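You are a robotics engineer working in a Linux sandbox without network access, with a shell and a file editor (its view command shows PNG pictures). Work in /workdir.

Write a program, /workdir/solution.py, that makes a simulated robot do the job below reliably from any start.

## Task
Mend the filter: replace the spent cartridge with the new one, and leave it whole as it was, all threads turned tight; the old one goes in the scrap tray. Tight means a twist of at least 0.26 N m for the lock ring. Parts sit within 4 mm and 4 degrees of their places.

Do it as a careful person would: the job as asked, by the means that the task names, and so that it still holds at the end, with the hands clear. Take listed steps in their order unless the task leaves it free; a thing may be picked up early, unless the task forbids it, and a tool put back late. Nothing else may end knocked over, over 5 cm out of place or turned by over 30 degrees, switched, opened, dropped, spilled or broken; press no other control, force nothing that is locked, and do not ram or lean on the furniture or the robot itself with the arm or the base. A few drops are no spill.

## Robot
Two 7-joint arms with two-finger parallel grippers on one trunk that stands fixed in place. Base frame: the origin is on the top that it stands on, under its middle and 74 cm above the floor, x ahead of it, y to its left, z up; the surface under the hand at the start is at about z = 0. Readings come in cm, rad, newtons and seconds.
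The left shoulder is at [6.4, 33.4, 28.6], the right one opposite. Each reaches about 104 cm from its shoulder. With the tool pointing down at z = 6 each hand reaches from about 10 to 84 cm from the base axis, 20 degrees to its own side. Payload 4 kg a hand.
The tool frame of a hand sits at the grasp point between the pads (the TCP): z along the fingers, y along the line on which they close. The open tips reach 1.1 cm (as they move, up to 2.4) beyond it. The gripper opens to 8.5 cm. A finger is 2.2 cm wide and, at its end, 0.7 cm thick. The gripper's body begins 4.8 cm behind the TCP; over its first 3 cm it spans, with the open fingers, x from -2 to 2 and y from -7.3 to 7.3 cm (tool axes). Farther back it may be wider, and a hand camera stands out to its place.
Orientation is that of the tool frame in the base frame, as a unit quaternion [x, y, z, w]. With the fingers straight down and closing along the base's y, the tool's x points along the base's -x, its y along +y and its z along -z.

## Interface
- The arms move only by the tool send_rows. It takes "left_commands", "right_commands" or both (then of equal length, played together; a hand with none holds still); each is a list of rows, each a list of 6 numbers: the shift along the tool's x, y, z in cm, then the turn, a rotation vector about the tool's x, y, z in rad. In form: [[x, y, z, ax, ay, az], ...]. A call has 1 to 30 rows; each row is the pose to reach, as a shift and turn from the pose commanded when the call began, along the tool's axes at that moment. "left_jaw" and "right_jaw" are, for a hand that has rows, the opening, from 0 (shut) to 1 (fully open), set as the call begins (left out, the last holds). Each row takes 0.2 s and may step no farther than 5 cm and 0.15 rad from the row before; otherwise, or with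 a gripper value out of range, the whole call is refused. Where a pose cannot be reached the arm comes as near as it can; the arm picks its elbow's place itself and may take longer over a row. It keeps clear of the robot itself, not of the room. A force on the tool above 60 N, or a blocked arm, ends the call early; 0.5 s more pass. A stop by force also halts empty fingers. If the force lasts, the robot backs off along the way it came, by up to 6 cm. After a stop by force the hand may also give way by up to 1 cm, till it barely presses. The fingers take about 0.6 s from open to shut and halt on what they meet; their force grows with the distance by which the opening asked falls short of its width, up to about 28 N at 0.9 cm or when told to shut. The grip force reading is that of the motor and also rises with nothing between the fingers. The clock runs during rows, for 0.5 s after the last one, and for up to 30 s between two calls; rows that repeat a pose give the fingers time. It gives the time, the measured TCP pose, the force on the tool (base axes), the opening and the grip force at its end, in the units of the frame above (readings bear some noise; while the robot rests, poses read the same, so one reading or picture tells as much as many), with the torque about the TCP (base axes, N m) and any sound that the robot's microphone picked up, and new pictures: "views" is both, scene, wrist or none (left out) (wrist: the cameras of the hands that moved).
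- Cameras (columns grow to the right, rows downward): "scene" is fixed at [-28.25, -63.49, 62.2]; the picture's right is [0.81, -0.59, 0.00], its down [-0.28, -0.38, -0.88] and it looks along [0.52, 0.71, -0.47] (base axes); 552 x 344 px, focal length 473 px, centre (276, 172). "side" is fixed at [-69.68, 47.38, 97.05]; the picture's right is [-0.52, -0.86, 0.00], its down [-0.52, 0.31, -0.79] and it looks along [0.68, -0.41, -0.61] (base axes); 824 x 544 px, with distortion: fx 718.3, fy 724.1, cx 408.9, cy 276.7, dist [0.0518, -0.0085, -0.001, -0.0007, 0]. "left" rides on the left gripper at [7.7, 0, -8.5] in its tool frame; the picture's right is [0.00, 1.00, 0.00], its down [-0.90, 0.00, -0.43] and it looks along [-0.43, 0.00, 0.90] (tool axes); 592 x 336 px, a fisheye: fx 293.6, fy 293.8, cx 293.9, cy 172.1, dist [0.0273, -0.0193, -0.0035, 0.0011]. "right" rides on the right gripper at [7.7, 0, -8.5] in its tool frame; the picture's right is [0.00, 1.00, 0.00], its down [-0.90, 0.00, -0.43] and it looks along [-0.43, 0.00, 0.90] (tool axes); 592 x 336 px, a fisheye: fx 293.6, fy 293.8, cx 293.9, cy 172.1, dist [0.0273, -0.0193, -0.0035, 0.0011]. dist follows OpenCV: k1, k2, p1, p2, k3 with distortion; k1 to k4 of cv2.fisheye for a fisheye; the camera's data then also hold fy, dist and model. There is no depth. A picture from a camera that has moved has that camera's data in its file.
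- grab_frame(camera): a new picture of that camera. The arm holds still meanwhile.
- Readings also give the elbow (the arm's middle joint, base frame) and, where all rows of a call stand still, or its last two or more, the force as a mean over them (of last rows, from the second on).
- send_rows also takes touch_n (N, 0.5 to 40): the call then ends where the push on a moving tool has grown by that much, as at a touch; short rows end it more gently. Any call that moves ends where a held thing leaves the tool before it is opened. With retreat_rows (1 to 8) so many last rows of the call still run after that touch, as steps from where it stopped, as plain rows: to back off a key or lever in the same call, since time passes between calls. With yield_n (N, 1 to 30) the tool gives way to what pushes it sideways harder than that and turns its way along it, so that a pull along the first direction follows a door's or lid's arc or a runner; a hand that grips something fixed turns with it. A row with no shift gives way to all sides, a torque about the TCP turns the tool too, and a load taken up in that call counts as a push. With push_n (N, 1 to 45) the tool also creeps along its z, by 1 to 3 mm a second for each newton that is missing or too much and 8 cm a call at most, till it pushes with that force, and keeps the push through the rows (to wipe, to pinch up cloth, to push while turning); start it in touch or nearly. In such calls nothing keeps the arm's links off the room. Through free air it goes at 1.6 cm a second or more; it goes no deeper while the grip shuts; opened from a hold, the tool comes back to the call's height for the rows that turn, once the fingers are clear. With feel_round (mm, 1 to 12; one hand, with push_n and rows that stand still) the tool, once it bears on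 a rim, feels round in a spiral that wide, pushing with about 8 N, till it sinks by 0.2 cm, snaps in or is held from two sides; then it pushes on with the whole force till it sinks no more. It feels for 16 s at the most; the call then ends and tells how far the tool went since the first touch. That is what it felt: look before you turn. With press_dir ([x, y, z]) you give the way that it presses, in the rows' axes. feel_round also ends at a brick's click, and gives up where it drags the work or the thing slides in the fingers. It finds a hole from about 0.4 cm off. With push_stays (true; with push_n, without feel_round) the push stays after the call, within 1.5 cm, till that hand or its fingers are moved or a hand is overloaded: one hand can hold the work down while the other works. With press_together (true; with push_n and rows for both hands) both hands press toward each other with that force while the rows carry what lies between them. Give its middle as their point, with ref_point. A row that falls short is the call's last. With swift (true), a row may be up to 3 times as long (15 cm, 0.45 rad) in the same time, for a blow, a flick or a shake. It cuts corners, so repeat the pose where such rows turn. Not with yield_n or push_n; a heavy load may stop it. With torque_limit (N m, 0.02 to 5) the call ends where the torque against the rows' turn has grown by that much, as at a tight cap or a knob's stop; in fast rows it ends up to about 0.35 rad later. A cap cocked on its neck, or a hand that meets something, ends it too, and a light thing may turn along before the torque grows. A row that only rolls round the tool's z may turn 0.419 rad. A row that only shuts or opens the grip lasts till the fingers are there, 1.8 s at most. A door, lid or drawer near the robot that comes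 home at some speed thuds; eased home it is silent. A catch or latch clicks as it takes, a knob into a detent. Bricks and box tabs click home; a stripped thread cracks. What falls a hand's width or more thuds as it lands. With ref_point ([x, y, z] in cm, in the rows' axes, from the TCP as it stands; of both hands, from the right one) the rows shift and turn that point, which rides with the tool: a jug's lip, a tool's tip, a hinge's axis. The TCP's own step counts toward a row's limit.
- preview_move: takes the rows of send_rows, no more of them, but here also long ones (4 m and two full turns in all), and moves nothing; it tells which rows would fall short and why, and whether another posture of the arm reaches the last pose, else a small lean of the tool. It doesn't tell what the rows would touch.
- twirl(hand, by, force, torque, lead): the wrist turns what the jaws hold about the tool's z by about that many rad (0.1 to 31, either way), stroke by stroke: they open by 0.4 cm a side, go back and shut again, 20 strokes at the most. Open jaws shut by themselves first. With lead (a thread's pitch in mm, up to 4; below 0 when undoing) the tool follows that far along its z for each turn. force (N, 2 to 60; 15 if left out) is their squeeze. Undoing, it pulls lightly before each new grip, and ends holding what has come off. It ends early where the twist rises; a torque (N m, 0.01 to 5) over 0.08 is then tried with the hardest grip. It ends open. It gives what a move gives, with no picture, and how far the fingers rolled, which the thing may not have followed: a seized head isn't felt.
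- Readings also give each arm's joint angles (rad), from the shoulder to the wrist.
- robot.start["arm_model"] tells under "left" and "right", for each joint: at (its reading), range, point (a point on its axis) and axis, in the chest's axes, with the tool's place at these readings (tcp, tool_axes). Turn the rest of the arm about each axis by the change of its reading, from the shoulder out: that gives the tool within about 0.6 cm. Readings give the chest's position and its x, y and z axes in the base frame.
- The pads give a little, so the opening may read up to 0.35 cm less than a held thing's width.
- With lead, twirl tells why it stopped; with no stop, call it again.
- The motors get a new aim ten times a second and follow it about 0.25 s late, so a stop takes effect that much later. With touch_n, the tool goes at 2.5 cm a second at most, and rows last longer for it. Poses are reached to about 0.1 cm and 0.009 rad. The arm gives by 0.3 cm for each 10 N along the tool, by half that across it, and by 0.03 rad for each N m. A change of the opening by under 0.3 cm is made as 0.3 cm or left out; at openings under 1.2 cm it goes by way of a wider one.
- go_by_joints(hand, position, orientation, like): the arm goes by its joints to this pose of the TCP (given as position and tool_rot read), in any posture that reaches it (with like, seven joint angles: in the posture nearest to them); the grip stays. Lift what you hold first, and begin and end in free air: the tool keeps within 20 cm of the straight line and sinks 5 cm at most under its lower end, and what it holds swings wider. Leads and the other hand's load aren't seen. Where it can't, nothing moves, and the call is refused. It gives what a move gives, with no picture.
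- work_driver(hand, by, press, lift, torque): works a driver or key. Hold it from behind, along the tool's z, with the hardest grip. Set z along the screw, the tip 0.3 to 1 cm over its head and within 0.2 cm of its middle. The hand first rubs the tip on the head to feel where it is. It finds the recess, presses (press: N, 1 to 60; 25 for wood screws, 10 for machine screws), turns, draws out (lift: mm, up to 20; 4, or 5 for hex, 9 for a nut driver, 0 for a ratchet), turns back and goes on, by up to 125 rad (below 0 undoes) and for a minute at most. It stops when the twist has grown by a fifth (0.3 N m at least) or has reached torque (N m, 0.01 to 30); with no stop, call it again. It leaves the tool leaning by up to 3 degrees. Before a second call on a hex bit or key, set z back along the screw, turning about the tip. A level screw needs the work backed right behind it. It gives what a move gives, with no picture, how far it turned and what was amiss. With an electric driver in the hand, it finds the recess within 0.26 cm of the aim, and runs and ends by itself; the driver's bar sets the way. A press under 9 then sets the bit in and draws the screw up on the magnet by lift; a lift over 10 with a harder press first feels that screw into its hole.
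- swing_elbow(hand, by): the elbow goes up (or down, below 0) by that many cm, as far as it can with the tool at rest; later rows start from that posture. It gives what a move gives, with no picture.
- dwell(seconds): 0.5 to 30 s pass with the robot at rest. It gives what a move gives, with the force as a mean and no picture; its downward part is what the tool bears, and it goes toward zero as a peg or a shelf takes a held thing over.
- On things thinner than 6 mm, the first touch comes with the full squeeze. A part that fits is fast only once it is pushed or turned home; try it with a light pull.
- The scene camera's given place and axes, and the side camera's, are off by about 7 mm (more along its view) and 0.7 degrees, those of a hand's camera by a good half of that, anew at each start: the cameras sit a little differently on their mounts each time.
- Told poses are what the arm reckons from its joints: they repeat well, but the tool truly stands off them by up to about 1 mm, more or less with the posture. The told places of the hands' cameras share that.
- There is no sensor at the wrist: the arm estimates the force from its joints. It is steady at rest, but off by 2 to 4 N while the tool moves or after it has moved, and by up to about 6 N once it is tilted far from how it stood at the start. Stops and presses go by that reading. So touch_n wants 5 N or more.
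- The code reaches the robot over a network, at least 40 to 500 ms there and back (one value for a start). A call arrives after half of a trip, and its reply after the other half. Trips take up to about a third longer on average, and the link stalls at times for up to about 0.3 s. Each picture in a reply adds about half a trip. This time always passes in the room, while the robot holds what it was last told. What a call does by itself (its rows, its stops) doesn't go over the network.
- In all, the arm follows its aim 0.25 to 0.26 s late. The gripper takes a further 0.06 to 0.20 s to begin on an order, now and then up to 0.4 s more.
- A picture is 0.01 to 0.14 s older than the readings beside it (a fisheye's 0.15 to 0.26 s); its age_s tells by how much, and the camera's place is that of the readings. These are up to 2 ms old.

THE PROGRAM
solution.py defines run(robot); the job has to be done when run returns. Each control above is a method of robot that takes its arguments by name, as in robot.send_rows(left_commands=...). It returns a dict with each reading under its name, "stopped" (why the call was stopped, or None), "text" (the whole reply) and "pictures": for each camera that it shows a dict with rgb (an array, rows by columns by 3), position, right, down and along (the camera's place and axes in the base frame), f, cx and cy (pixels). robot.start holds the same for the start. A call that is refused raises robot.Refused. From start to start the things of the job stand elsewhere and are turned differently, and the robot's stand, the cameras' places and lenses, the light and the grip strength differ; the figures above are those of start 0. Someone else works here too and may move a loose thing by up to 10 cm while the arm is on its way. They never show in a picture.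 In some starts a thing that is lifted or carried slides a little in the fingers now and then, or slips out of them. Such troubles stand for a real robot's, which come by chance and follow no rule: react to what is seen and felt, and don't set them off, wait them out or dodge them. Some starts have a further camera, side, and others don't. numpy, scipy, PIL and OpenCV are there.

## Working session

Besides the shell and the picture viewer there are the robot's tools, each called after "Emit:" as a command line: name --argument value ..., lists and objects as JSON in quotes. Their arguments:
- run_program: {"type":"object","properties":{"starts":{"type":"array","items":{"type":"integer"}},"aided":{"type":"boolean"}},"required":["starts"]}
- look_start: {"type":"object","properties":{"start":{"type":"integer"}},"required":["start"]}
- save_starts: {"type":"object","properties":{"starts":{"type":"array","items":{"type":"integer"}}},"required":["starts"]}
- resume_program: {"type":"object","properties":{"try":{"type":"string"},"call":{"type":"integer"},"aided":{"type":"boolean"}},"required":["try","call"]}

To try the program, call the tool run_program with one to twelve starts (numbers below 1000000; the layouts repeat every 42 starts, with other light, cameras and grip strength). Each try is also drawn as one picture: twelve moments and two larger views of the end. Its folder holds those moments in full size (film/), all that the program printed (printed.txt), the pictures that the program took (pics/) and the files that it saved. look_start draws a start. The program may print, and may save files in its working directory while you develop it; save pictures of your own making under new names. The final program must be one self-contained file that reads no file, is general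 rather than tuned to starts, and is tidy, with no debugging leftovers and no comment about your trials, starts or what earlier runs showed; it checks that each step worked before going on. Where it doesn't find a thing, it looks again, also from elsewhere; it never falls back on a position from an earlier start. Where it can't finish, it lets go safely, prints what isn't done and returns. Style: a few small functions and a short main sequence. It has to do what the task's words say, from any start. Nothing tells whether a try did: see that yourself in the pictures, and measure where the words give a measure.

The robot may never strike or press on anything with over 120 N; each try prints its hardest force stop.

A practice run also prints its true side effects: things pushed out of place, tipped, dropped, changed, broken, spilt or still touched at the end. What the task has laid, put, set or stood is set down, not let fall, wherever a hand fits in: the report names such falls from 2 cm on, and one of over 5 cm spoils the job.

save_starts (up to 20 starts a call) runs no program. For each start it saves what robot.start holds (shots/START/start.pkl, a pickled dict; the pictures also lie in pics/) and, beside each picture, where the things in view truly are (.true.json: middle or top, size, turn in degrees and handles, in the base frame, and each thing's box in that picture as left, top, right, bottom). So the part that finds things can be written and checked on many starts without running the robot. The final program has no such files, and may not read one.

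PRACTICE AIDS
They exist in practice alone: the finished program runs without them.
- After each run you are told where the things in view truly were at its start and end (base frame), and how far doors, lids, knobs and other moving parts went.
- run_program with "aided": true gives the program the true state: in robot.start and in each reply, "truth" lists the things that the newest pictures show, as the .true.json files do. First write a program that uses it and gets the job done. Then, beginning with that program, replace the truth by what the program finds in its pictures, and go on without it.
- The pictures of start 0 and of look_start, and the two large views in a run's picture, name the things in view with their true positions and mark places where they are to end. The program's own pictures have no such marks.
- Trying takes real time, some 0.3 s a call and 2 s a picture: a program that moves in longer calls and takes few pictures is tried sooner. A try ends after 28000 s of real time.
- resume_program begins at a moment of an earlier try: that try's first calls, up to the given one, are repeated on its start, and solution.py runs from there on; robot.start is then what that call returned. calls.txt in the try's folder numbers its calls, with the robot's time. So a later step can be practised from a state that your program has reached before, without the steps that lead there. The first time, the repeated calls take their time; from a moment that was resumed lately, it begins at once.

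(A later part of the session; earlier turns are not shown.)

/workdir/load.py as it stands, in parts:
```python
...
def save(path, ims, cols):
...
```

Emit:
run_program --starts '[400,401,402,403,404,405,406,407,408,409,410,411]' --aided false

```text
start 400: the program ran to its end; ended at 761 s after 284 calls; force stops 0; side effects: none; picture: runs/079_start400/film.png
truly, at the start (base frame, cm): new cartridge middle [8.7, -12.7, 4.3], turned 80.0 degrees; grit sieve middle [16.5, 3.0, 16.6], turned -90.0 degrees; filter lid middle [16.5, 3.0, 18.9], turned -90.0 degrees; scrap top [16.5, 19.5, 0.4], turned -90.0 degrees; leaflet middle [39.8, -3.6, 13.3], turned -81.0 degrees; leaflet middle [47.9, 57.0, 13.3], turned -90.0 degrees; strainer basket middle [25.0, 44.5, 3.7], turned -90.0 degrees
truly, at the end (base frame, cm): new cartridge middle [16.5, 3.1, 11.0], turned 87.0 degrees; grit sieve middle [16.5, 3.0, 16.6], turned -90.0 degrees; filter lid middle [16.4, 3.1, 18.9], turned -90.0 degrees; spent cartridge middle [16.5, 19.4, 4.7], turned 149.0 degrees; scrap top [16.5, 19.5, 0.4], turned -90.0 degrees; juice bottle middle [31.5, -46.5, 6.4], turned -90.0 degrees; juice bottle middle [31.5, -55.0, 6.4], turned -90.0 degrees; leaflet middle [47.9, 57.0, 13.3], turned -90.0 degrees; juice bottle middle [23.5, -46.5, 6.4], turned -90.0 degrees; juice bottle middle [23.5, -55.0, 6.4], turned -90.0 degrees; pusher middle [28.0, 56.0, 4.5], turned -90.0 degrees; strainer basket middle [25.0, 44.5, 3.7], turned -90.0 degrees; juice bottle middle [15.5, -46.5, 6.4], turned -90.0 degrees; juice bottle middle [15.5, -55.0, 6.4], turned -90.0 degrees
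The lock ring is tight: it bore 0.66 N m.
The filter is mended.

start 401: the program ran to its end; ended at 715 s after 283 calls; force stops 0; side effects: none; picture: runs/079_start401/film.png
truly, at the start (base frame, cm): new cartridge middle [8.2, -10.9, 4.3], turned -59.0 degrees; grit sieve middle [16.5, 3.0, 16.6], turned -90.0 degrees; filter lid middle [16.5, 3.0, 18.9], turned -90.0 degrees; scrap top [16.5, 19.5, 0.4], turned -90.0 degrees; leaflet middle [35.8, -6.7, 13.3], turned -89.0 degrees; water filter middle [15.0, 3.0, 8.6], turned -90.0 degrees; scrap tray middle [16.5, 19.5, 1.3], turned -90.0 degrees; strainer basket middle [25.0, 44.5, 3.7], turned -90.0 degrees
truly, at the end (base frame, cm): new cartridge middle [16.5, 3.1, 11.0], turned -92.0 degrees; grit sieve middle [16.5, 2.9, 16.6], turned -91.0 degrees; filter lid middle [16.4, 2.9, 18.9], turned -91.0 degrees; spent cartridge middle [16.5, 19.3, 4.7], turned 149.0 degrees; scrap top [16.5, 19.5, 0.4], turned -90.0 degrees; juice bottle middle [31.5, -46.5, 6.4], turned -90.0 degrees; leaflet middle [47.9, 57.0, 13.3], turned -90.0 degrees; juice bottle middle [31.5, -55.0, 6.4], turned -90.0 degrees; juice bottle middle [23.5, -46.5, 6.4], turned -90.0 degrees; juice bottle middle [23.5, -55.0, 6.4], turned -90.0 degrees; pusher middle [28.0, 56.0, 4.5], turned -90.0 degrees; strainer basket middle [25.0, 44.5, 3.7], turned -90.0 degrees; juice bottle middle [15.5, -46.5, 6.4], turned -90.0 degrees; juice bottle middle [15.5, -55.0, 6.4], turned -90.0 degrees
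The lock ring is tight: it bore 0.64 N m.
The filter is mended.

start 402: the program ran to its end; ended at 692 s after 273 calls; force stops 0; side effects: none; picture: runs/079_start402/film.png
truly, at the start (base frame, cm): new cartridge middle [19.4, -16.9, 4.3], turned -165.0 degrees; grit sieve middle [16.5, 3.0, 16.6], turned -90.0 degrees; filter lid middle [16.5, 3.0, 18.9], turned -90.0 degrees; scrap top [16.5, 19.5, 0.4], turned -90.0 degrees; leaflet middle [44.8, -7.0, 13.3], turned -99.0 degrees; water filter middle [15.0, 3.0, 8.6], turned -90.0 degrees; scrap tray middle [16.5, 19.5, 1.3], turned -90.0 degrees
truly, at the end (base frame, cm): new cartridge middle [16.5, 3.1, 11.0], turned -91.0 degrees; grit sieve middle [16.5, 3.2, 16.6], turned -90.0 degrees; filter lid middle [16.4, 3.1, 18.9], turned -90.0 degrees; spent cartridge middle [16.4, 19.6, 4.7], turned 150.0 degrees; scrap top [16.5, 19.5, 0.4], turned -90.0 degrees; juice bottle middle [31.5, -46.5, 6.4], turned -90.0 degrees; leaflet middle [47.8, 57.0, 13.3], turned -90.0 degrees; juice bottle middle [31.5, -55.0, 6.4], turned -90.0 degrees; juice bottle middle [23.5, -46.5, 6.4], turned -90.0 degrees; juice bottle middle [23.5, -55.0, 6.4], turned -90.0 degrees; pusher middle [28.0, 56.0, 4.5], turned -90.0 degrees; strainer basket middle [25.0, 44.5, 3.7], turned -90.0 degrees; juice bottle middle [15.5, -46.5, 6.4], turned -90.0 degrees; juice bottle middle [15.5, -55.0, 6.4], turned -90.0 degrees
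The lock ring is tight: it bore 0.91 N m.
The filter is mended.

start 403: the program ran to its end; ended at 514 s after 143 calls; force stops 0; side effects: none; picture: runs/079_start403/film.png
truly, at the start (base frame, cm): new cartridge middle [10.3, -13.3, 4.3], turned 87.0 degrees; grit sieve middle [16.5, 3.0, 16.6], turned -90.0 degrees; filter lid middle [16.5, 3.0, 18.9], turned -90.0 degrees; scrap top [16.5, 19.5, 0.4], turned -90.0 degrees; leaflet middle [35.8, -4.2, 13.3], turned -92.0 degrees; leaflet middle [47.8, 57.0, 13.3], turned -90.0 degrees; strainer basket middle [25.0, 44.5, 3.7], turned -90.0 degrees; pusher middle [28.0, 56.0, 4.5], turned -90.0 degrees; water filter middle [15.0, 3.0, 8.6], turned -90.0 degrees
truly, at the end (base frame, cm): new cartridge middle [10.0, -13.5, 4.3], turned 91.0 degrees; grit sieve middle [-1.0, 16.0, 1.0], turned -91.0 degrees; filter lid middle [34.0, 27.0, 2.0], turned -90.0 degrees; lock ring middle [4.5, -8.5, 3.0], turned 120.0 degrees; spent cartridge middle [16.5, 3.0, 11.0], turned -90.0 degrees; scrap top [16.5, 19.5, 0.4], turned -90.0 degrees; juice bottle middle [31.5, -46.5, 6.4], turned -90.0 degrees; juice bottle middle [31.5, -55.0, 6.4], turned -90.0 degrees; leaflet middle [47.8, 57.0, 13.3], turned -90.0 degrees; juice bottle middle [23.5, -46.5, 6.4], turned -90.0 degrees; juice bottle middle [23.5, -55.0, 6.4], turned -90.0 degrees; pusher middle [28.0, 56.0, 4.5], turned -90.0 degrees; strainer basket middle [25.0, 44.5, 3.7], turned -90.0 degrees; juice bottle middle [15.5, -46.5, 6.4], turned -90.0 degrees; juice bottle middle [15.5, -55.0, 6.4], turned -90.0 degrees
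Looking again: stopped in row 11 (left hand): the held thing left the tool; the commanded pose is now the measured one
Stopped: the lock ring was not found. Not done: undo the lock ring; put the spent cartridge in the tray; put the new cartridge in; put the lock ring on; turn the lock ring tight; put the sieve back; put the lid back

start 404: the program ran to its end; ended at 790 s after 297 calls; force stops 0; side effects: none; picture: runs/079_start404/film.png
truly, at the start (base frame, cm): new cartridge middle [20.0, -20.4, 4.3], turned 9.0 degrees; grit sieve middle [16.5, 3.0, 16.6], turned -90.0 degrees; filter lid middle [16.5, 3.0, 18.9], turned -90.0 degrees; scrap top [16.5, 19.5, 0.4], turned -90.0 degrees; leaflet middle [42.0, -14.7, 13.3], turned -89.0 degrees; water filter middle [15.0, 3.0, 8.6], turned -90.0 degrees; scrap tray middle [16.5, 19.5, 1.3], turned -90.0 degrees; strainer basket middle [25.0, 44.5, 3.7], turned -90.0 degrees; juice bottle middle [31.5, -46.5, 6.4], turned -90.0 degrees
truly, at the end (base frame, cm): new cartridge middle [16.5, 3.1, 11.0], turned -94.0 degrees; grit sieve middle [16.5, 3.0, 16.6], turned -89.0 degrees; filter lid middle [16.5, 3.1, 18.9], turned -101.0 degrees; spent cartridge middle [16.4, 19.6, 4.7], turned 147.0 degrees; scrap top [16.5, 19.5, 0.4], turned -90.0 degrees; juice bottle middle [31.5, -46.5, 6.4], turned -90.0 degrees; leaflet middle [47.9, 57.0, 13.3], turned -90.0 degrees; juice bottle middle [31.5, -55.0, 6.4], turned -90.0 degrees; juice bottle middle [23.5, -46.5, 6.4], turned -90.0 degrees; juice bottle middle [23.5, -55.0, 6.4], turned -90.0 degrees; pusher middle [28.0, 56.0, 4.5], turned -90.0 degrees; strainer basket middle [25.0, 44.5, 3.7], turned -90.0 degrees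; juice bottle middle [15.5, -46.5, 6.4], turned -90.0 degrees; juice bottle middle [15.5, -55.0, 6.4], turned -90.0 degrees
Looking again: stopped in row 10 (right hand): the held thing left the tool; the commanded pose is now the measured one
Looking again: the lock ring is not where it was
The lock ring is tight: it bore 0.55 N m.
The filter is mended.

start 405: the program ran to its end; ended at 797 s after 324 calls; force stops 0; side effects: none; picture: runs/079_start405/film.png
truly, at the start (base frame, cm): new cartridge middle [15.3, -14.8, 4.3], turned 82.0 degrees; grit sieve middle [16.5, 3.0, 16.6], turned -90.0 degrees; filter lid middle [16.5, 3.0, 18.9], turned -90.0 degrees; scrap top [16.5, 19.5, 0.4], turned -90.0 degrees; leaflet middle [42.7, -8.8, 13.3], turned -105.0 degrees; water filter middle [15.0, 3.0, 8.6], turned -90.0 degrees; scrap tray middle [16.5, 19.5, 1.3], turned -90.0 degrees
truly, at the end (base frame, cm): new cartridge middle [16.3, 3.3, 11.0], turned 86.0 degrees; grit sieve middle [16.2, 3.2, 16.6], turned -89.0 degrees; filter lid middle [16.3, 3.2, 18.9], turned -101.0 degrees; spent cartridge middle [16.5, 19.3, 4.7], turned -119.0 degrees; scrap top [16.5, 19.5, 0.4], turned -90.0 degrees; juice bottle middle [31.5, -46.5, 6.4], turned -90.0 degrees; leaflet middle [47.9, 57.0, 13.3], turned -90.0 degrees; juice bottle middle [31.5, -55.0, 6.4], turned -90.0 degrees; juice bottle middle [23.5, -46.5, 6.4], turned -90.0 degrees; juice bottle middle [23.5, -55.0, 6.4], turned -90.0 degrees; pusher middle [28.0, 56.0, 4.5], turned -90.0 degrees; strainer basket middle [25.0, 44.5, 3.7], turned -90.0 degrees; juice bottle middle [15.5, -46.5, 6.4], turned -90.0 degrees; juice bottle middle [15.5, -55.0, 6.4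], turned -90.0 degrees
Looking again: the new cartridge is not where it was
The lock ring is tight: it bore 0.80 N m.
Looking again: the lid is not in the fingers
The filter is mended.

start 406: the program ran to its end; ended at 758 s after 299 calls; force stops 0; side effects: none; picture: runs/079_start406/film.png
truly, at the start (base frame, cm): new cartridge middle [1.0, -23.2, 4.3], turned 32.0 degrees; grit sieve middle [16.5, 3.0, 16.6], turned -90.0 degrees; filter lid middle [16.5, 3.0, 18.9], turned -90.0 degrees; scrap top [16.5, 19.5, 0.4], turned -90.0 degrees; leaflet middle [45.2, 4.2, 13.3], turned -92.0 degrees; water filter middle [15.0, 3.0, 8.6], turned -90.0 degrees; scrap tray middle [16.5, 19.5, 1.3], turned -90.0 degrees
truly, at the end (base frame, cm): new cartridge middle [16.4, 3.0, 11.0], turned 87.0 degrees; grit sieve middle [16.4, 3.0, 16.6], turned -89.0 degrees; filter lid middle [16.5, 3.0, 18.9], turned -90.0 degrees; spent cartridge middle [16.4, 19.5, 4.7], turned 150.0 degrees; scrap top [16.5, 19.5, 0.4], turned -90.0 degrees; juice bottle middle [31.5, -46.5, 6.4], turned -90.0 degrees; leaflet middle [47.8, 57.0, 13.3], turned -90.0 degrees; juice bottle middle [31.5, -55.0, 6.4], turned -90.0 degrees; juice bottle middle [23.5, -46.5, 6.4], turned -90.0 degrees; juice bottle middle [23.5, -55.0, 6.4], turned -90.0 degrees; pusher middle [28.0, 56.0, 4.5], turned -90.0 degrees; strainer basket middle [25.0, 44.5, 3.7], turned -90.0 degrees; juice bottle middle [15.5, -46.5, 6.4], turned -90.0 degrees; juice bottle middle [15.5, -55.0, 6.4], turned -90.0 degrees
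The lock ring is tight: it bore 0.52 N m.
The filter is mended.

start 407: the program ran to its end; ended at 680 s after 275 calls; force stops 0; side effects: none; picture: runs/079_start407/film.png
truly, at the start (base frame, cm): new cartridge middle [7.2, -8.9, 4.3], turned -166.0 degrees; grit sieve middle [21.5, 3.0, 16.6], turned -90.0 degrees; filter lid middle [21.5, 3.0, 18.9], turned -90.0 degrees; scrap top [21.5, 19.5, 0.4], turned -90.0 degrees; leaflet middle [46.8, -1.1, 13.3], turned -82.0 degrees; water filter middle [20.0, 3.0, 8.6], turned -90.0 degrees; scrap tray middle [21.5, 19.5, 1.3], turned -90.0 degrees; strainer basket middle [30.0, 44.5, 3.7], turned -90.0 degrees
truly, at the end (base frame, cm): new cartridge middle [21.5, 3.1, 11.0], turned -92.0 degrees; grit sieve middle [21.3, 3.0, 16.6], turned -90.0 degrees; filter lid middle [21.3, 3.1, 18.9], turned -91.0 degrees; lock ring middle [21.5, 3.0, 13.3], turned 64.0 degrees; spent cartridge middle [21.4, 19.5, 4.7], turned -89.0 degrees; scrap top [21.5, 19.5, 0.4], turned -90.0 degrees; juice bottle middle [36.5, -46.5, 6.4], turned -90.0 degrees; juice bottle middle [28.5, -46.5, 6.4], turned -90.0 degrees; juice bottle middle [36.5, -55.0, 6.4], turned -90.0 degrees; juice bottle middle [28.5, -55.0, 6.4], turned -90.0 degrees; juice bottle middle [20.5, -46.5, 6.4], turned -90.0 degrees; pusher middle [33.0, 56.0, 4.5], turned -90.0 degrees; strainer basket middle [30.0, 44.5, 3.7], turned -90.0 degrees; leaflet middle [52.8, 57.0, 13.3], turned -90.0 degrees; juice bottle middle [20.5, -55.0, 6.4], turned -90.0 degrees
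The lock ring is tight: it bore 0.79 N m.
The filter is mended.

start 408: the program ran to its end; ended at 781 s after 317 calls; force stops 0; side effects: none; picture: runs/079_start408/film.png
truly, at the start (base frame, cm): new cartridge middle [17.2, -22.3, 4.3], turned -67.0 degrees; grit sieve middle [21.5, 3.0, 16.6], turned -90.0 degrees; filter lid middle [21.5, 3.0, 18.9], turned -90.0 degrees; scrap top [21.5, 19.5, 0.4], turned -90.0 degrees; leaflet middle [49.1, -0.1, 13.3], turned -93.0 degrees; water filter middle [20.0, 3.0, 8.6], turned -90.0 degrees; scrap tray middle [21.5, 19.5, 1.3], turned -90.0 degrees; strainer basket middle [30.0, 44.5, 3.7], turned -90.0 degrees
truly, at the end (base frame, cm): new cartridge middle [21.6, 3.0, 11.0], turned -91.0 degrees; grit sieve middle [21.5, 2.9, 16.6], turned -88.0 degrees; filter lid middle [21.5, 2.8, 18.9], turned -90.0 degrees; spent cartridge middle [21.5, 19.5, 4.7], turned -90.0 degrees; scrap top [21.5, 19.5, 0.4], turned -90.0 degrees; juice bottle middle [36.5, -46.5, 6.4], turned -90.0 degrees; juice bottle middle [28.5, -46.5, 6.4], turned -90.0 degrees; juice bottle middle [36.5, -55.0, 6.4], turned -90.0 degrees; juice bottle middle [28.5, -55.0, 6.4], turned -90.0 degrees; juice bottle middle [20.5, -46.5, 6.4], turned -90.0 degrees; pusher middle [33.0, 56.0, 4.5], turned -90.0 degrees; strainer basket middle [30.0, 44.5, 3.7], turned -90.0 degrees; leaflet middle [52.9, 57.0, 13.3], turned -90.0 degrees; juice bottle middle [20.5, -55.0, 6.4], turned -90.0 degrees
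The lock ring is tight: it bore 0.65 N m.
Looking again: the lid is not where it was
The filter is mended.

start 409: the program ran to its end; ended at 816 s after 299 calls; force stops 0; side effects: none; picture: runs/079_start409/film.png
truly, at the start (base frame, cm): new cartridge middle [17.2, -21.9, 4.3], turned -161.0 degrees; grit sieve middle [16.5, 3.0, 16.6], turned -90.0 degrees; filter lid middle [16.5, 3.0, 18.9], turned -90.0 degrees; scrap top [16.5, 19.5, 0.4], turned -90.0 degrees; leaflet middle [39.9, 1.9, 13.3], turned -79.0 degrees; water filter middle [15.0, 3.0, 8.6], turned -90.0 degrees; scrap tray middle [16.5, 19.5, 1.3], turned -90.0 degrees
truly, at the end (base frame, cm): new cartridge middle [16.6, 3.1, 11.0], turned 87.0 degrees; grit sieve middle [16.5, 3.0, 16.6], turned -90.0 degrees; filter lid middle [16.6, 3.0, 18.9], turned -90.0 degrees; spent cartridge middle [16.4, 19.5, 4.7], turned 149.0 degrees; scrap top [16.5, 19.5, 0.4], turned -90.0 degrees; juice bottle middle [31.5, -46.5, 6.4], turned -90.0 degrees; juice bottle middle [31.5, -55.0, 6.4], turned -90.0 degrees; leaflet middle [47.8, 57.0, 13.3], turned -90.0 degrees; juice bottle middle [23.5, -46.5, 6.4], turned -90.0 degrees; juice bottle middle [23.5, -55.0, 6.4], turned -90.0 degrees; pusher middle [28.0, 56.0, 4.5], turned -90.0 degrees; strainer basket middle [25.0, 44.5, 3.7], turned -90.0 degrees; juice bottle middle [15.5, -46.5, 6.4], turned -90.0 degrees; juice bottle middle [15.5, -55.0, 6.4], turned -90.0 degrees
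The lock ring is tight: it bore 0.34 N m.
The filter is mended.

start 410: the program ran to its end; ended at 733 s after 294 calls; force stops 0; side effects: none; picture: runs/079_start410/film.png
truly, at the start (base frame, cm): new cartridge middle [19.8, -9.7, 4.3], turned 119.0 degrees; grit sieve middle [16.5, 3.0, 16.6], turned -90.0 degrees; filter lid middle [16.5, 3.0, 18.9], turned -90.0 degrees; scrap top [16.5, 19.5, 0.4], turned -90.0 degrees; leaflet middle [40.0, -0.7, 13.3], turned -90.0 degrees; water filter middle [15.0, 3.0, 8.6], turned -90.0 degrees; scrap tray middle [16.5, 19.5, 1.3], turned -90.0 degrees
truly, at the end (base frame, cm): new cartridge middle [16.6, 3.0, 11.0], turned 89.0 degrees; grit sieve middle [16.5, 3.1, 16.6], turned -89.0 degrees; filter lid middle [16.4, 3.0, 18.9], turned -91.0 degrees; spent cartridge middle [16.3, 19.4, 4.7], turned -119.0 degrees; scrap top [16.5, 19.5, 0.4], turned -90.0 degrees; juice bottle middle [31.5, -46.5, 6.4], turned -90.0 degrees; juice bottle middle [31.5, -55.0, 6.4], turned -90.0 degrees; leaflet middle [47.9, 57.0, 13.3], turned -90.0 degrees; juice bottle middle [23.5, -46.5, 6.4], turned -90.0 degrees; juice bottle middle [23.5, -55.0, 6.4], turned -90.0 degrees; pusher middle [28.0, 56.0, 4.5], turned -90.0 degrees; strainer basket middle [25.0, 44.5, 3.7], turned -90.0 degrees; juice bottle middle [15.5, -46.5, 6.4], turned -90.0 degrees; juice bottle middle [15.5, -55.0, 6.4], turned -90.0 degrees
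The lock ring is tight: it bore 0.68 N m.
The filter is mended.

start 411: the program ran to its end; ended at 808 s after 296 calls; force stops 0; side effects: none; picture: runs/079_start411/film.png
truly, at the start (base frame, cm): new cartridge middle [-0.4, -13.6, 4.3], turned -110.0 degrees; grit sieve middle [16.5, 3.0, 16.6], turned -90.0 degrees; filter lid middle [16.5, 3.0, 18.9], turned -90.0 degrees; scrap top [16.5, 19.5, 0.4], turned -90.0 degrees; leaflet middle [44.1, 0.6, 13.3], turned -99.0 degrees; strainer basket middle [25.0, 44.5, 3.7], turned -90.0 degrees; leaflet middle [47.8, 57.0, 13.3], turned -90.0 degrees; scrap tray middle [16.5, 19.5, 1.3], turned -90.0 degrees; pusher middle [28.0, 56.0, 4.5], turned -90.0 degrees; water filter middle [15.0, 3.0, 8.6], turned -90.0 degrees; wiper frame middle [11.0, 44.5, 3.0], turned -90.0 degrees
truly, at the end (base frame, cm): new cartridge middle [16.5, 3.0, 11.0], turned -92.0 degrees; grit sieve middle [16.4, 3.1, 16.6], turned -87.0 degrees; filter lid middle [16.6, 3.1, 18.9], turned -94.0 degrees; spent cartridge middle [16.3, 19.8, 4.7], turned 148.0 degrees; scrap top [16.5, 19.5, 0.4], turned -90.0 degrees; juice bottle middle [31.5, -46.5, 6.4], turned -90.0 degrees; leaflet middle [47.8, 57.0, 13.3], turned -90.0 degrees; juice bottle middle [31.5, -55.0, 6.4], turned -90.0 degrees; juice bottle middle [23.5, -46.5, 6.4], turned -90.0 degrees; juice bottle middle [23.5, -55.0, 6.4], turned -90.0 degrees; pusher middle [28.0, 56.0, 4.5], turned -90.0 degrees; strainer basket middle [25.0, 44.5, 3.7], turned -90.0 degrees; juice bottle middle [15.5, -46.5, 6.4], turned -90.0 degrees; juice bottle middle [15.5, -55.0, 6.4], turned -90.0 degrees
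Looking again: stopped in row 11 (right hand): the held thing left the tool; the commanded pose is now the measured one
The lock ring is tight: it bore 0.75 N m.
The filter is mended.
```

```bash
cd /workdir && cp solution.py final_079.py && cp -r src src_079; ls runs/079_start403 runs/079_start403/pics | head -60
```

```text
runs/079_start403:
calls.txt
film
film.png
pics
printed.txt
solution.py

runs/079_start403/pics:
000_left.json
000_left.png
000_right.json
000_right.png
000_scene.json
000_scene.png
000_side.json
000_side.png
005_right.json
005_right.png
008_right.json
008_right.png
010_right.json
010_right.png
013_right.json
013_right.png
015_right.json
015_right.png
018_right.json
018_right.png
022_left.json
022_left.png
025_left.json
025_left.png
027_left.json
027_left.png
030_left.json
030_left.png
032_left.json
032_left.png
035_left.json
035_left.png
040_left.json
040_left.png
042_left.json
042_left.png
045_left.json
045_left.png
053_left.json
053_left.png
061_left.json
061_left.png
065_left.json
065_left.png
071_right.json
071_right.png
073_right.json
073_right.png
076_right.json
076_right.png
083_right.json
```

View /workdir/runs/079_start403/film.png

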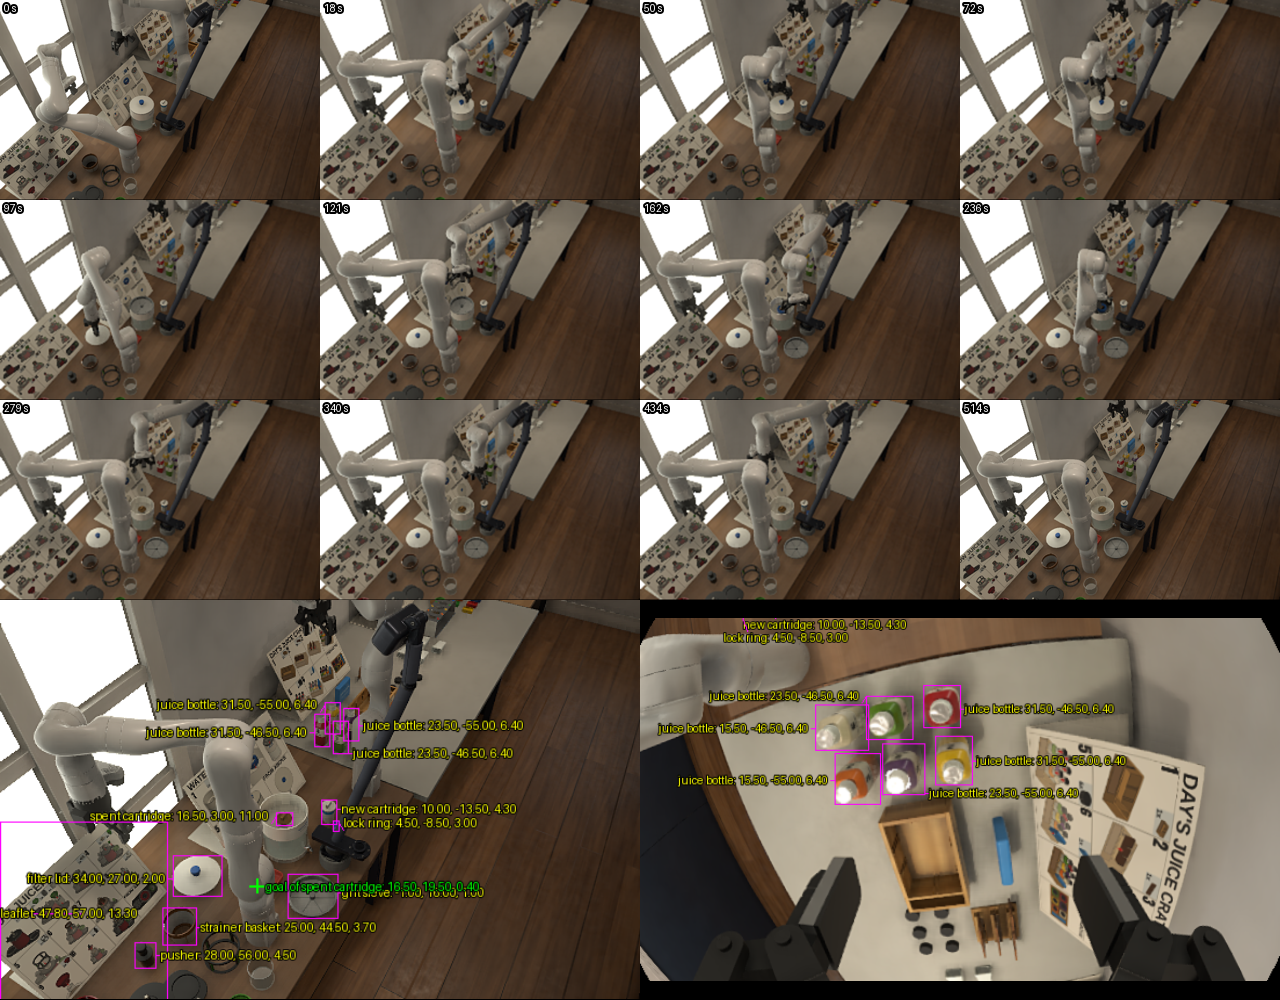

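```bash
cd /workdir && ls runs/079_start403/pics/*.png | tail -22; python - <<'E'
from PIL import Image
import glob
fs=sorted(glob.glob('runs/079_start403/pics/*.png'))[-18:]
ims=[Image.open(f) for f in fs[:12]]
W,H=ims[0].size
o=Image.new('RGB',(W*3,H*4))
for i,m in enumerate(ims): o.paste(m,((i%3)*W,(i//3)*H))
o.save('v403.png')
E
tail -60 runs/079_start403/calls.txt | cut -c1-200
```

```text
runs/079_start403/pics/083_right.png
runs/079_start403/pics/090_right.png
runs/079_start403/pics/094_right.png
runs/079_start403/pics/100_left.png
runs/079_start403/pics/103_left.png
runs/079_start403/pics/105_left.png
runs/079_start403/pics/122_left.png
runs/079_start403/pics/126_right.png
runs/079_start403/pics/129_left.png
runs/079_start403/pics/133_right.png
runs/079_start403/pics/137_left.png
runs/079_start403/pics/141_right.png
runs/079_start403/pics/145_left.png
runs/079_start403/pics/148_right.png
runs/079_start403/pics/152_left.png
runs/079_start403/pics/156_right.png
runs/079_start403/pics/159_left.png
runs/079_start403/pics/163_right.png
runs/079_start403/pics/166_left.png
runs/079_start403/pics/170_right.png
runs/079_start403/pics/173_left.png
runs/079_start403/pics/177_right.png
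84 190.1 s send_rows
85 191.8 s send_rows
86 235.8 s twirl
87 237.1 s send_rows
88 239.6 s send_rows
89 241.5 s send_rows
90 246.9 s send_rows
91 249.6 s send_rows
92 251.2 s send_rows
93 252.7 s send_rows
94 254.6 s send_rows
95 255.8 s send_rows
96 264.3 s go_by_joints
97 264.4 s grab_frame
98 275.7 s go_by_joints
99 279.0 s go_by_joints
100 279.1 s grab_frame
101 283.0 s go_by_joints
102 290.3 s go_by_joints
103 290.5 s grab_frame
104 298.0 s go_by_joints
105 309.2 s go_by_joints
106 309.4 s grab_frame
107 320.9 s go_by_joints
108 326.1 s go_by_joints
109 326.2 s grab_frame
110 332.3 s go_by_joints
111 339.5 s go_by_joints
112 339.7 s grab_frame
113 347.1 s go_by_joints
114 358.2 s go_by_joints
115 358.3 s grab_frame
116 369.6 s go_by_joints
117 373.7 s go_by_joints
118 373.9 s grab_frame
119 379.6 s go_by_joints
120 386.6 s go_by_joints
121 386.8 s grab_frame
122 394.0 s go_by_joints
123 405.2 s go_by_joints
124 405.4 s grab_frame
125 416.9 s go_by_joints
126 421.1 s go_by_joints
127 421.3 s grab_frame
128 426.3 s go_by_joints
129 433.6 s go_by_joints
130 433.8 s grab_frame
131 441.2 s go_by_joints
132 452.6 s go_by_joints
133 452.7 s grab_frame
134 464.3 s go_by_joints
135 470.0 s go_by_joints
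136 470.1 s grab_frame
137 476.6 s go_by_joints
138 483.7 s go_by_joints
139 483.9 s grab_frame
140 491.2 s go_by_joints
141 502.4 s go_by_joints
142 502.6 s grab_frame
143 514.1 s go_by_joints
```

View /workdir/v403.png

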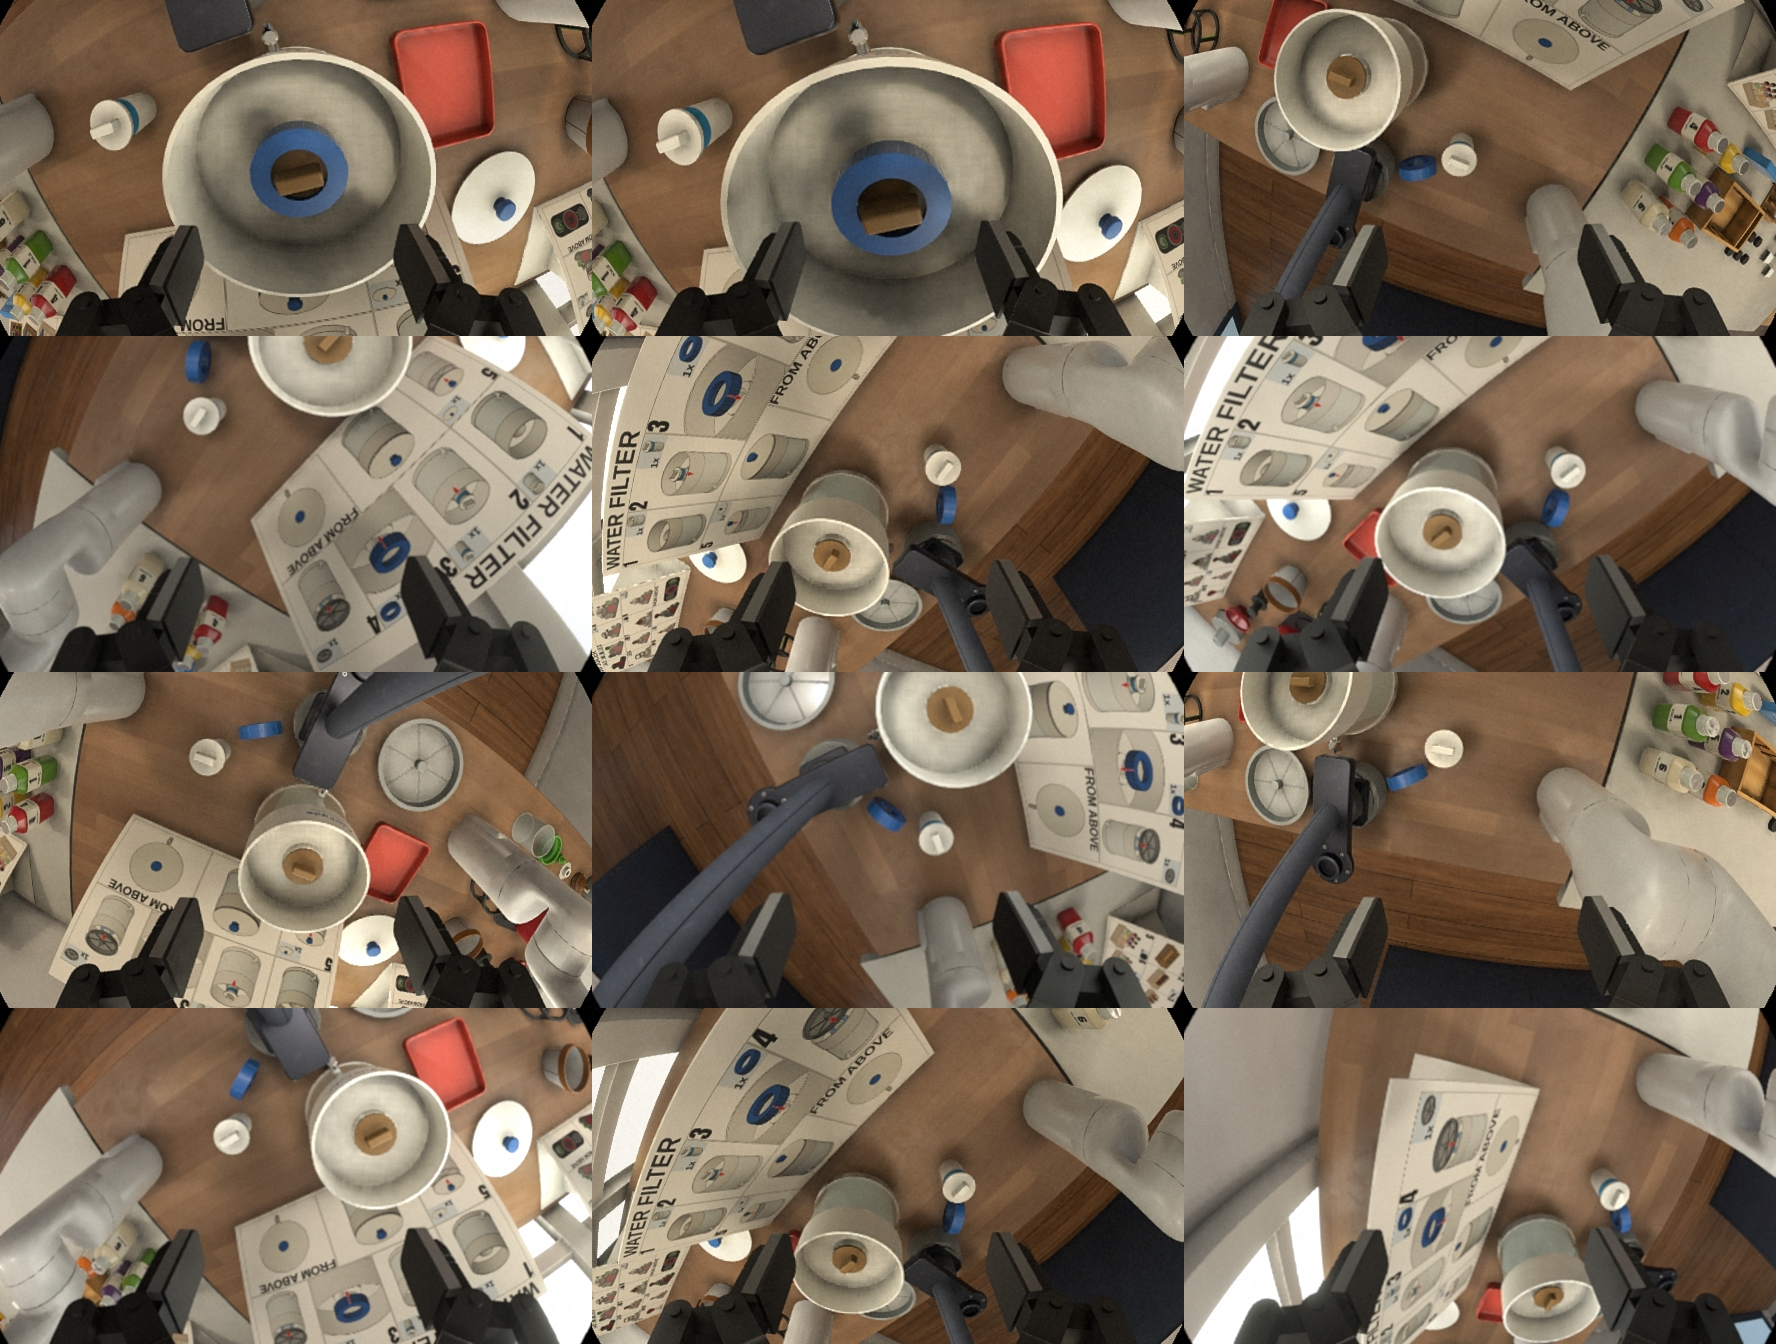

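```bash
cd /workdir && grep -n "twirl" runs/079_start409/calls.txt | cut -c1-250; sed -n 195,262p runs/079_start409/calls.txt | cut -c1-160
```

```text
84:84 235.3 s twirl
188:188 559.6 s twirl
195 576.4 s grab_frame
196 581.4 s send_rows
197 581.7 s grab_frame
198 584.8 s send_rows
199 585.1 s grab_frame
200 588.1 s send_rows
201 591.3 s go_by_joints
202 595.0 s send_rows
203 597.4 s send_rows
204 598.8 s send_rows
205 601.0 s send_rows
206 603.5 s send_rows
207 605.1 s send_rows
208 606.5 s send_rows
209 607.9 s send_rows
210 609.3 s send_rows
211 610.8 s send_rows
212 612.3 s send_rows
213 613.8 s send_rows
214 615.2 s send_rows
215 616.6 s send_rows
216 618.0 s send_rows
217 619.8 s send_rows
218 622.0 s send_rows
219 623.7 s send_rows
220 625.2 s send_rows
221 626.6 s send_rows
222 628.1 s send_rows
223 629.5 s send_rows
224 630.9 s send_rows
225 632.4 s send_rows
226 633.8 s send_rows
227 635.2 s send_rows
228 636.6 s send_rows
229 638.5 s send_rows
230 640.7 s send_rows
231 642.3 s send_rows
232 643.7 s send_rows
233 645.2 s send_rows
234 646.6 s send_rows
235 648.1 s send_rows
236 649.5 s send_rows
237 650.9 s send_rows
238 652.4 s send_rows
239 653.8 s send_rows
240 655.2 s send_rows
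241 656.8 s send_rows
242 659.1 s send_rows
243 660.5 s send_rows
244 662.1 s send_rows
245 664.0 s send_rows
246 665.8 s send_rows
247 673.8 s go_by_joints
248 675.9 s send_rows
249 677.7 s send_rows
250 680.2 s send_rows
251 681.6 s send_rows
252 683.5 s send_rows
253 696.6 s go_by_joints
254 697.0 s preview_move
255 697.3 s grab_frame
256 700.6 s send_rows
257 700.9 s grab_frame
258 710.5 s send_rows
259 710.8 s grab_frame
260 714.0 s send_rows
261 714.3 s grab_frame
262 717.3 s send_rows
```

```bash
cd /workdir
cat res3.py rp.py sub.py; sed -n 1,91p src/9_debug.py
```

```text
"""python res3.py RUN 'POSES' STEPS > x.py : like res2, for runs without debug logs"""
import sys,base64,zlib; from rp import *
run,P,step=sys.argv[1],eval(sys.argv[2]),eval(sys.argv[3])
S=setup(run); M={h:(S[h][0].tolist(),S[h][1].tolist()) for h in S}
body=(S['left'][2]+S['right'][2])/2
notes=[('LID',[*body.tolist(),16.9,0,0,0]),('SIEVE',[*body.tolist(),15.6,0,0,30]),('SPENT',[*body.tolist(),6.7,0,0,90])]+[(n,list(p)+[0]*(6-len(p))) for n,p in P]
class H:
    def __init__(s,side): s.shoulder=np.array([6.4,33.4*side,28.6])
views=[View(pic(S[h][3]),S[h][0],S[h][1]) for h in ('right','left')]
Q={BODY:np.r_[body,np.zeros(4)],NEW:np.array(next(p for n,p in notes if n=='NEW'))}
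free=Plan(views,[H(-1),H(1)],Q).free.astype(np.float16)
tray=locate_tray(views[1],Q[BODY])
src=open('res2.py').read(); t=src[src.index("print('''")+9:src.index("''' %")]
print(t % (M,notes,tray.tolist(),base64.b64encode(zlib.compress(free.tobytes())),free.shape,step))
"""replay helper for runs without debug logs: calibrates from the saved pictures"""
import json,glob,cv2,numpy as np
from core import *
np.set_printoptions(precision=2,suppress=True,linewidth=200)
def pic(f):
    p=json.load(open(f.replace('.png','.json'))); p['rgb']=cv2.imread(f)[...,::-1]
    for k in ('position','right','down','along'): p[k]=np.array(p[k])
    return p
def setup(run):
    M={}
    for h in ('right','left'):
        fs=sorted(glob.glob(f'runs/{run}/pics/*_{h}.png'))[1:7]
        ov=View(pic(fs[0]),np.zeros(6)); lid=recognise(ov,LID,AHEAD,25,LID.seat)
        vs=[View(pic(f),np.zeros(6),ov.wood) for f in fs[1:]]
        found,share=fit(vs,LID,np.r_[at(lid,LID.seat),np.zeros(8)],(2,2,0,0,0,0.4,0.4,0.8,0.01,0.01,0.01),(1.5,1,0.5,0.25,0.15))
        M[h]=(found[5:],ov.wood,found[:2],fs[0])
    return M
def view(run,M,name):
    h=name.split('_')[1]; return View(pic(f'runs/{run}/pics/{name}.png'),M[h][0],M[h][1])
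def sub(f,a,b):
    f='/workdir/src/'+[n for n in __import__('os').listdir('/workdir/src') if n.startswith(str(f))][0]
    s=open(f).read(); assert s.count(a)==1,(f,a,s.count(a)); open(f,'w').write(s.replace(a,b))

# ---------------------------------------------------------------- development logging
import pickle, sys, time, re, os
np.set_printoptions(precision=2, suppress=True, linewidth=200)
_TRUE = {'lid': ('filter lid', 2.0), 'sieve': ('grit sieve', 1.0), 'lock ring': ('lock ring', 0.9), 'new cartridge': ('new cartridge', 4.3), 'spent cartridge': ('spent cartridge', 4.3), 'filter': ('water filter', 8.6)}
_D = {'n': 0, 'T': {}, 'log': open('log.txt', 'w'), 'rd': None}
def _log(*a): print('%6.1f' % _D['rd']['time'], *a, file=_D['log'], flush=True)
def _true(part):
    n, half = _TRUE[part.name]; t = _D['T'].get(n)
    if not t: return None
    c = np.array(t['centre']) - UP * (2.2 if part.lying else half)
    if part is BODY: c = c + heading(t['yaw'] + 90) * 1.5
    return c, t
_call = Hand.call
def _c(self, method, **o):
    _D['rd'] = self.readings
    s = _call(self, method, **o)
    if s or method == 'twirl': _log('  stop', method, self.name, self.position, 'w', self.width, (s or '')[:90], self.readings.get('fingers rolled') if method == 'twirl' else '')
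    return s
Hand.call = _c
_look = Hand.look
def _l(self):
    v = _look(self); _D['n'] += 1
    pic = dict(v.picture); rgb = pic.pop('rgb'); truth = self.readings.get('truth') or []
    _D['T'] = {t['name']: t for t in truth}
    f = sys._getframe(1); tag = f.f_code.co_name; part = f.f_locals.get('part') or getattr(f.f_locals.get('way'), 'part', None)
    name = 'v%03d_%s_%s_%s' % (_D['n'], self.name, tag.replace('_', ''), part.name[:3] if part else 'x')
    pickle.dump({'pic': pic, 'png': cv2.imencode('.png', rgb)[1], 'p': self.position, 'q': self.rotation.as_quat(), 'yaw': self.yaw, 'truth': truth, 'w': self.width, 'hand': self.name, 'mount': self.mount, 'wood': self.wood}, open(name + '.pkl', 'wb'))
    return v
Hand.look = _l
_let = Hand.let_go
def _lg(self):
    if self.width > 0.5 and self.read('finger_force') > 3: _log('  LETGO', self.name, self.position, 'w', self.width, 'force', self.read('finger_force'))
    _let(self)
Hand.let_go = _lg
_note = Scene.note
def _n(self, part, pose):
    _note(self, part, pose); t = _true(part)
    _log('  v%03d' % _D['n'], part.name[:3] + ('-lying' if part.lying else ''), pose[:3], 'tilt %.0f turn %.0f' % (np.degrees(tilt(pose).magnitude()), pose[5]), *(('err', pose[:3] - t[0], 'tilt', t[1]['tilt'], 'yaw', t[1]['yaw'], 'BAD' * int(np.linalg.norm(pose[:3] - t[0]) > 0.5)) if t else ()))
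Scene.note = _n
_reaches = Hand.reaches
def _r(self, poses):
    _D['pv'] = _D.get('pv', 0) + 1
    return _reaches(self, poses)
Hand.reaches = _r
_choose = choose
def choose(scene, part, where):
    _D['pv'] = 0; w = _choose(scene, part, where)
    if w:
        room = min(scene.plan.room(part, scene.poses[part][None, :3] + w.offset, w.yaw, w.lean, w.opening)[0], scene.plan.room(part, w.goal[None] + w.offset, w.end_yaw, w.lean, w.opening)[0])
        _log('WAY' if w.width else 'ROLL', part.name, where, w.hand.name, 'yaw', w.yaw, w.end_yaw, 'pitch', '0' if not any(w.lean) else '%g,%g' % w.lean[:2], 'w', w.width, 'goal', w.goal, 'room %.1f' % room, 'previews', _D['pv'])
    else: _log('NOWAY', part.name, where, _D['pv'])
    return w
_hang = hang
def hang(way):
    h = _hang(way); t = _true(way.part); g = UP * grip_height(way.part, way.lean)
    _log('  hang', way.part.name[:3], 'used', (g - h).round(2) + 0., *(('true', t[0] - way.hand.position + g, t[1]['tilt']) if t else ()))
    return h
_stroke = stroke
def stroke(way):
    t = _stroke(way); _log('TWISTS %.2f' % t); return t
# emulated slips (practice only): DROPS = [(part name, goal kind, segment, fraction)]
DROPS = []
_move = Hand.move
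def _m(self, position, yaw=None, lean=UPRIGHT, step=3.0, **options):
    f = sys._getframe(1); names = []; part = way = None
    while f:
        names.append(f.f_code.co_name)
        if f.f_code.co_name in ('pick', 'set_down') and part is None: way = f.f_locals['way']; part = way.part; top = f.f_code.co_name
        f = f.f_back
    if DROPS and part is not None and 'reach_for' not in names:
        if top == 'pick': _D['seg'] = 0
        else: _D['seg'] = _D.get('seg', 0) + 1
        name, to_filter, seg, frac = DROPS[0]
        if part.name.startswith(name) and (way.goal[2] > 5) == to_filter and seg == _D['seg']:
            DROPS.pop(0); y0 = self.yaw; l0 = self.lean
            p = self.position + (position - self.position) * frac
            self.go(p, y0 + ((y0 if yaw is None else yaw) - y0) * frac, l0)
            d = (position - p); d = d / max(np.linalg.norm(d), 1e-6) * min(np.linalg.norm(d), 6)
            self.send(self.rows_to([np.r_[p + d * k / 3, self.yaw, l0] for k in (1, 2, 3)]), self.width + 1.0)
            self.grip(0); _log('  DROPPED', part.name, p)
            return 'the held thing left the tool (emulated)'
    return _move(self, position, yaw, lean, step, **options)
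Hand.move = _m
_init = Scene.__init__
PLANS = {}
def _i(self, robot):
    _init(self, robot)
    key = int(re.findall(r'start(\d+)', os.getcwd())[-1]) if re.findall(r'start(\d+)', os.getcwd()) else None
    DROPS.extend(PLANS.get(key, PLANS.get('all', [])))
Scene.__init__ = _i
```

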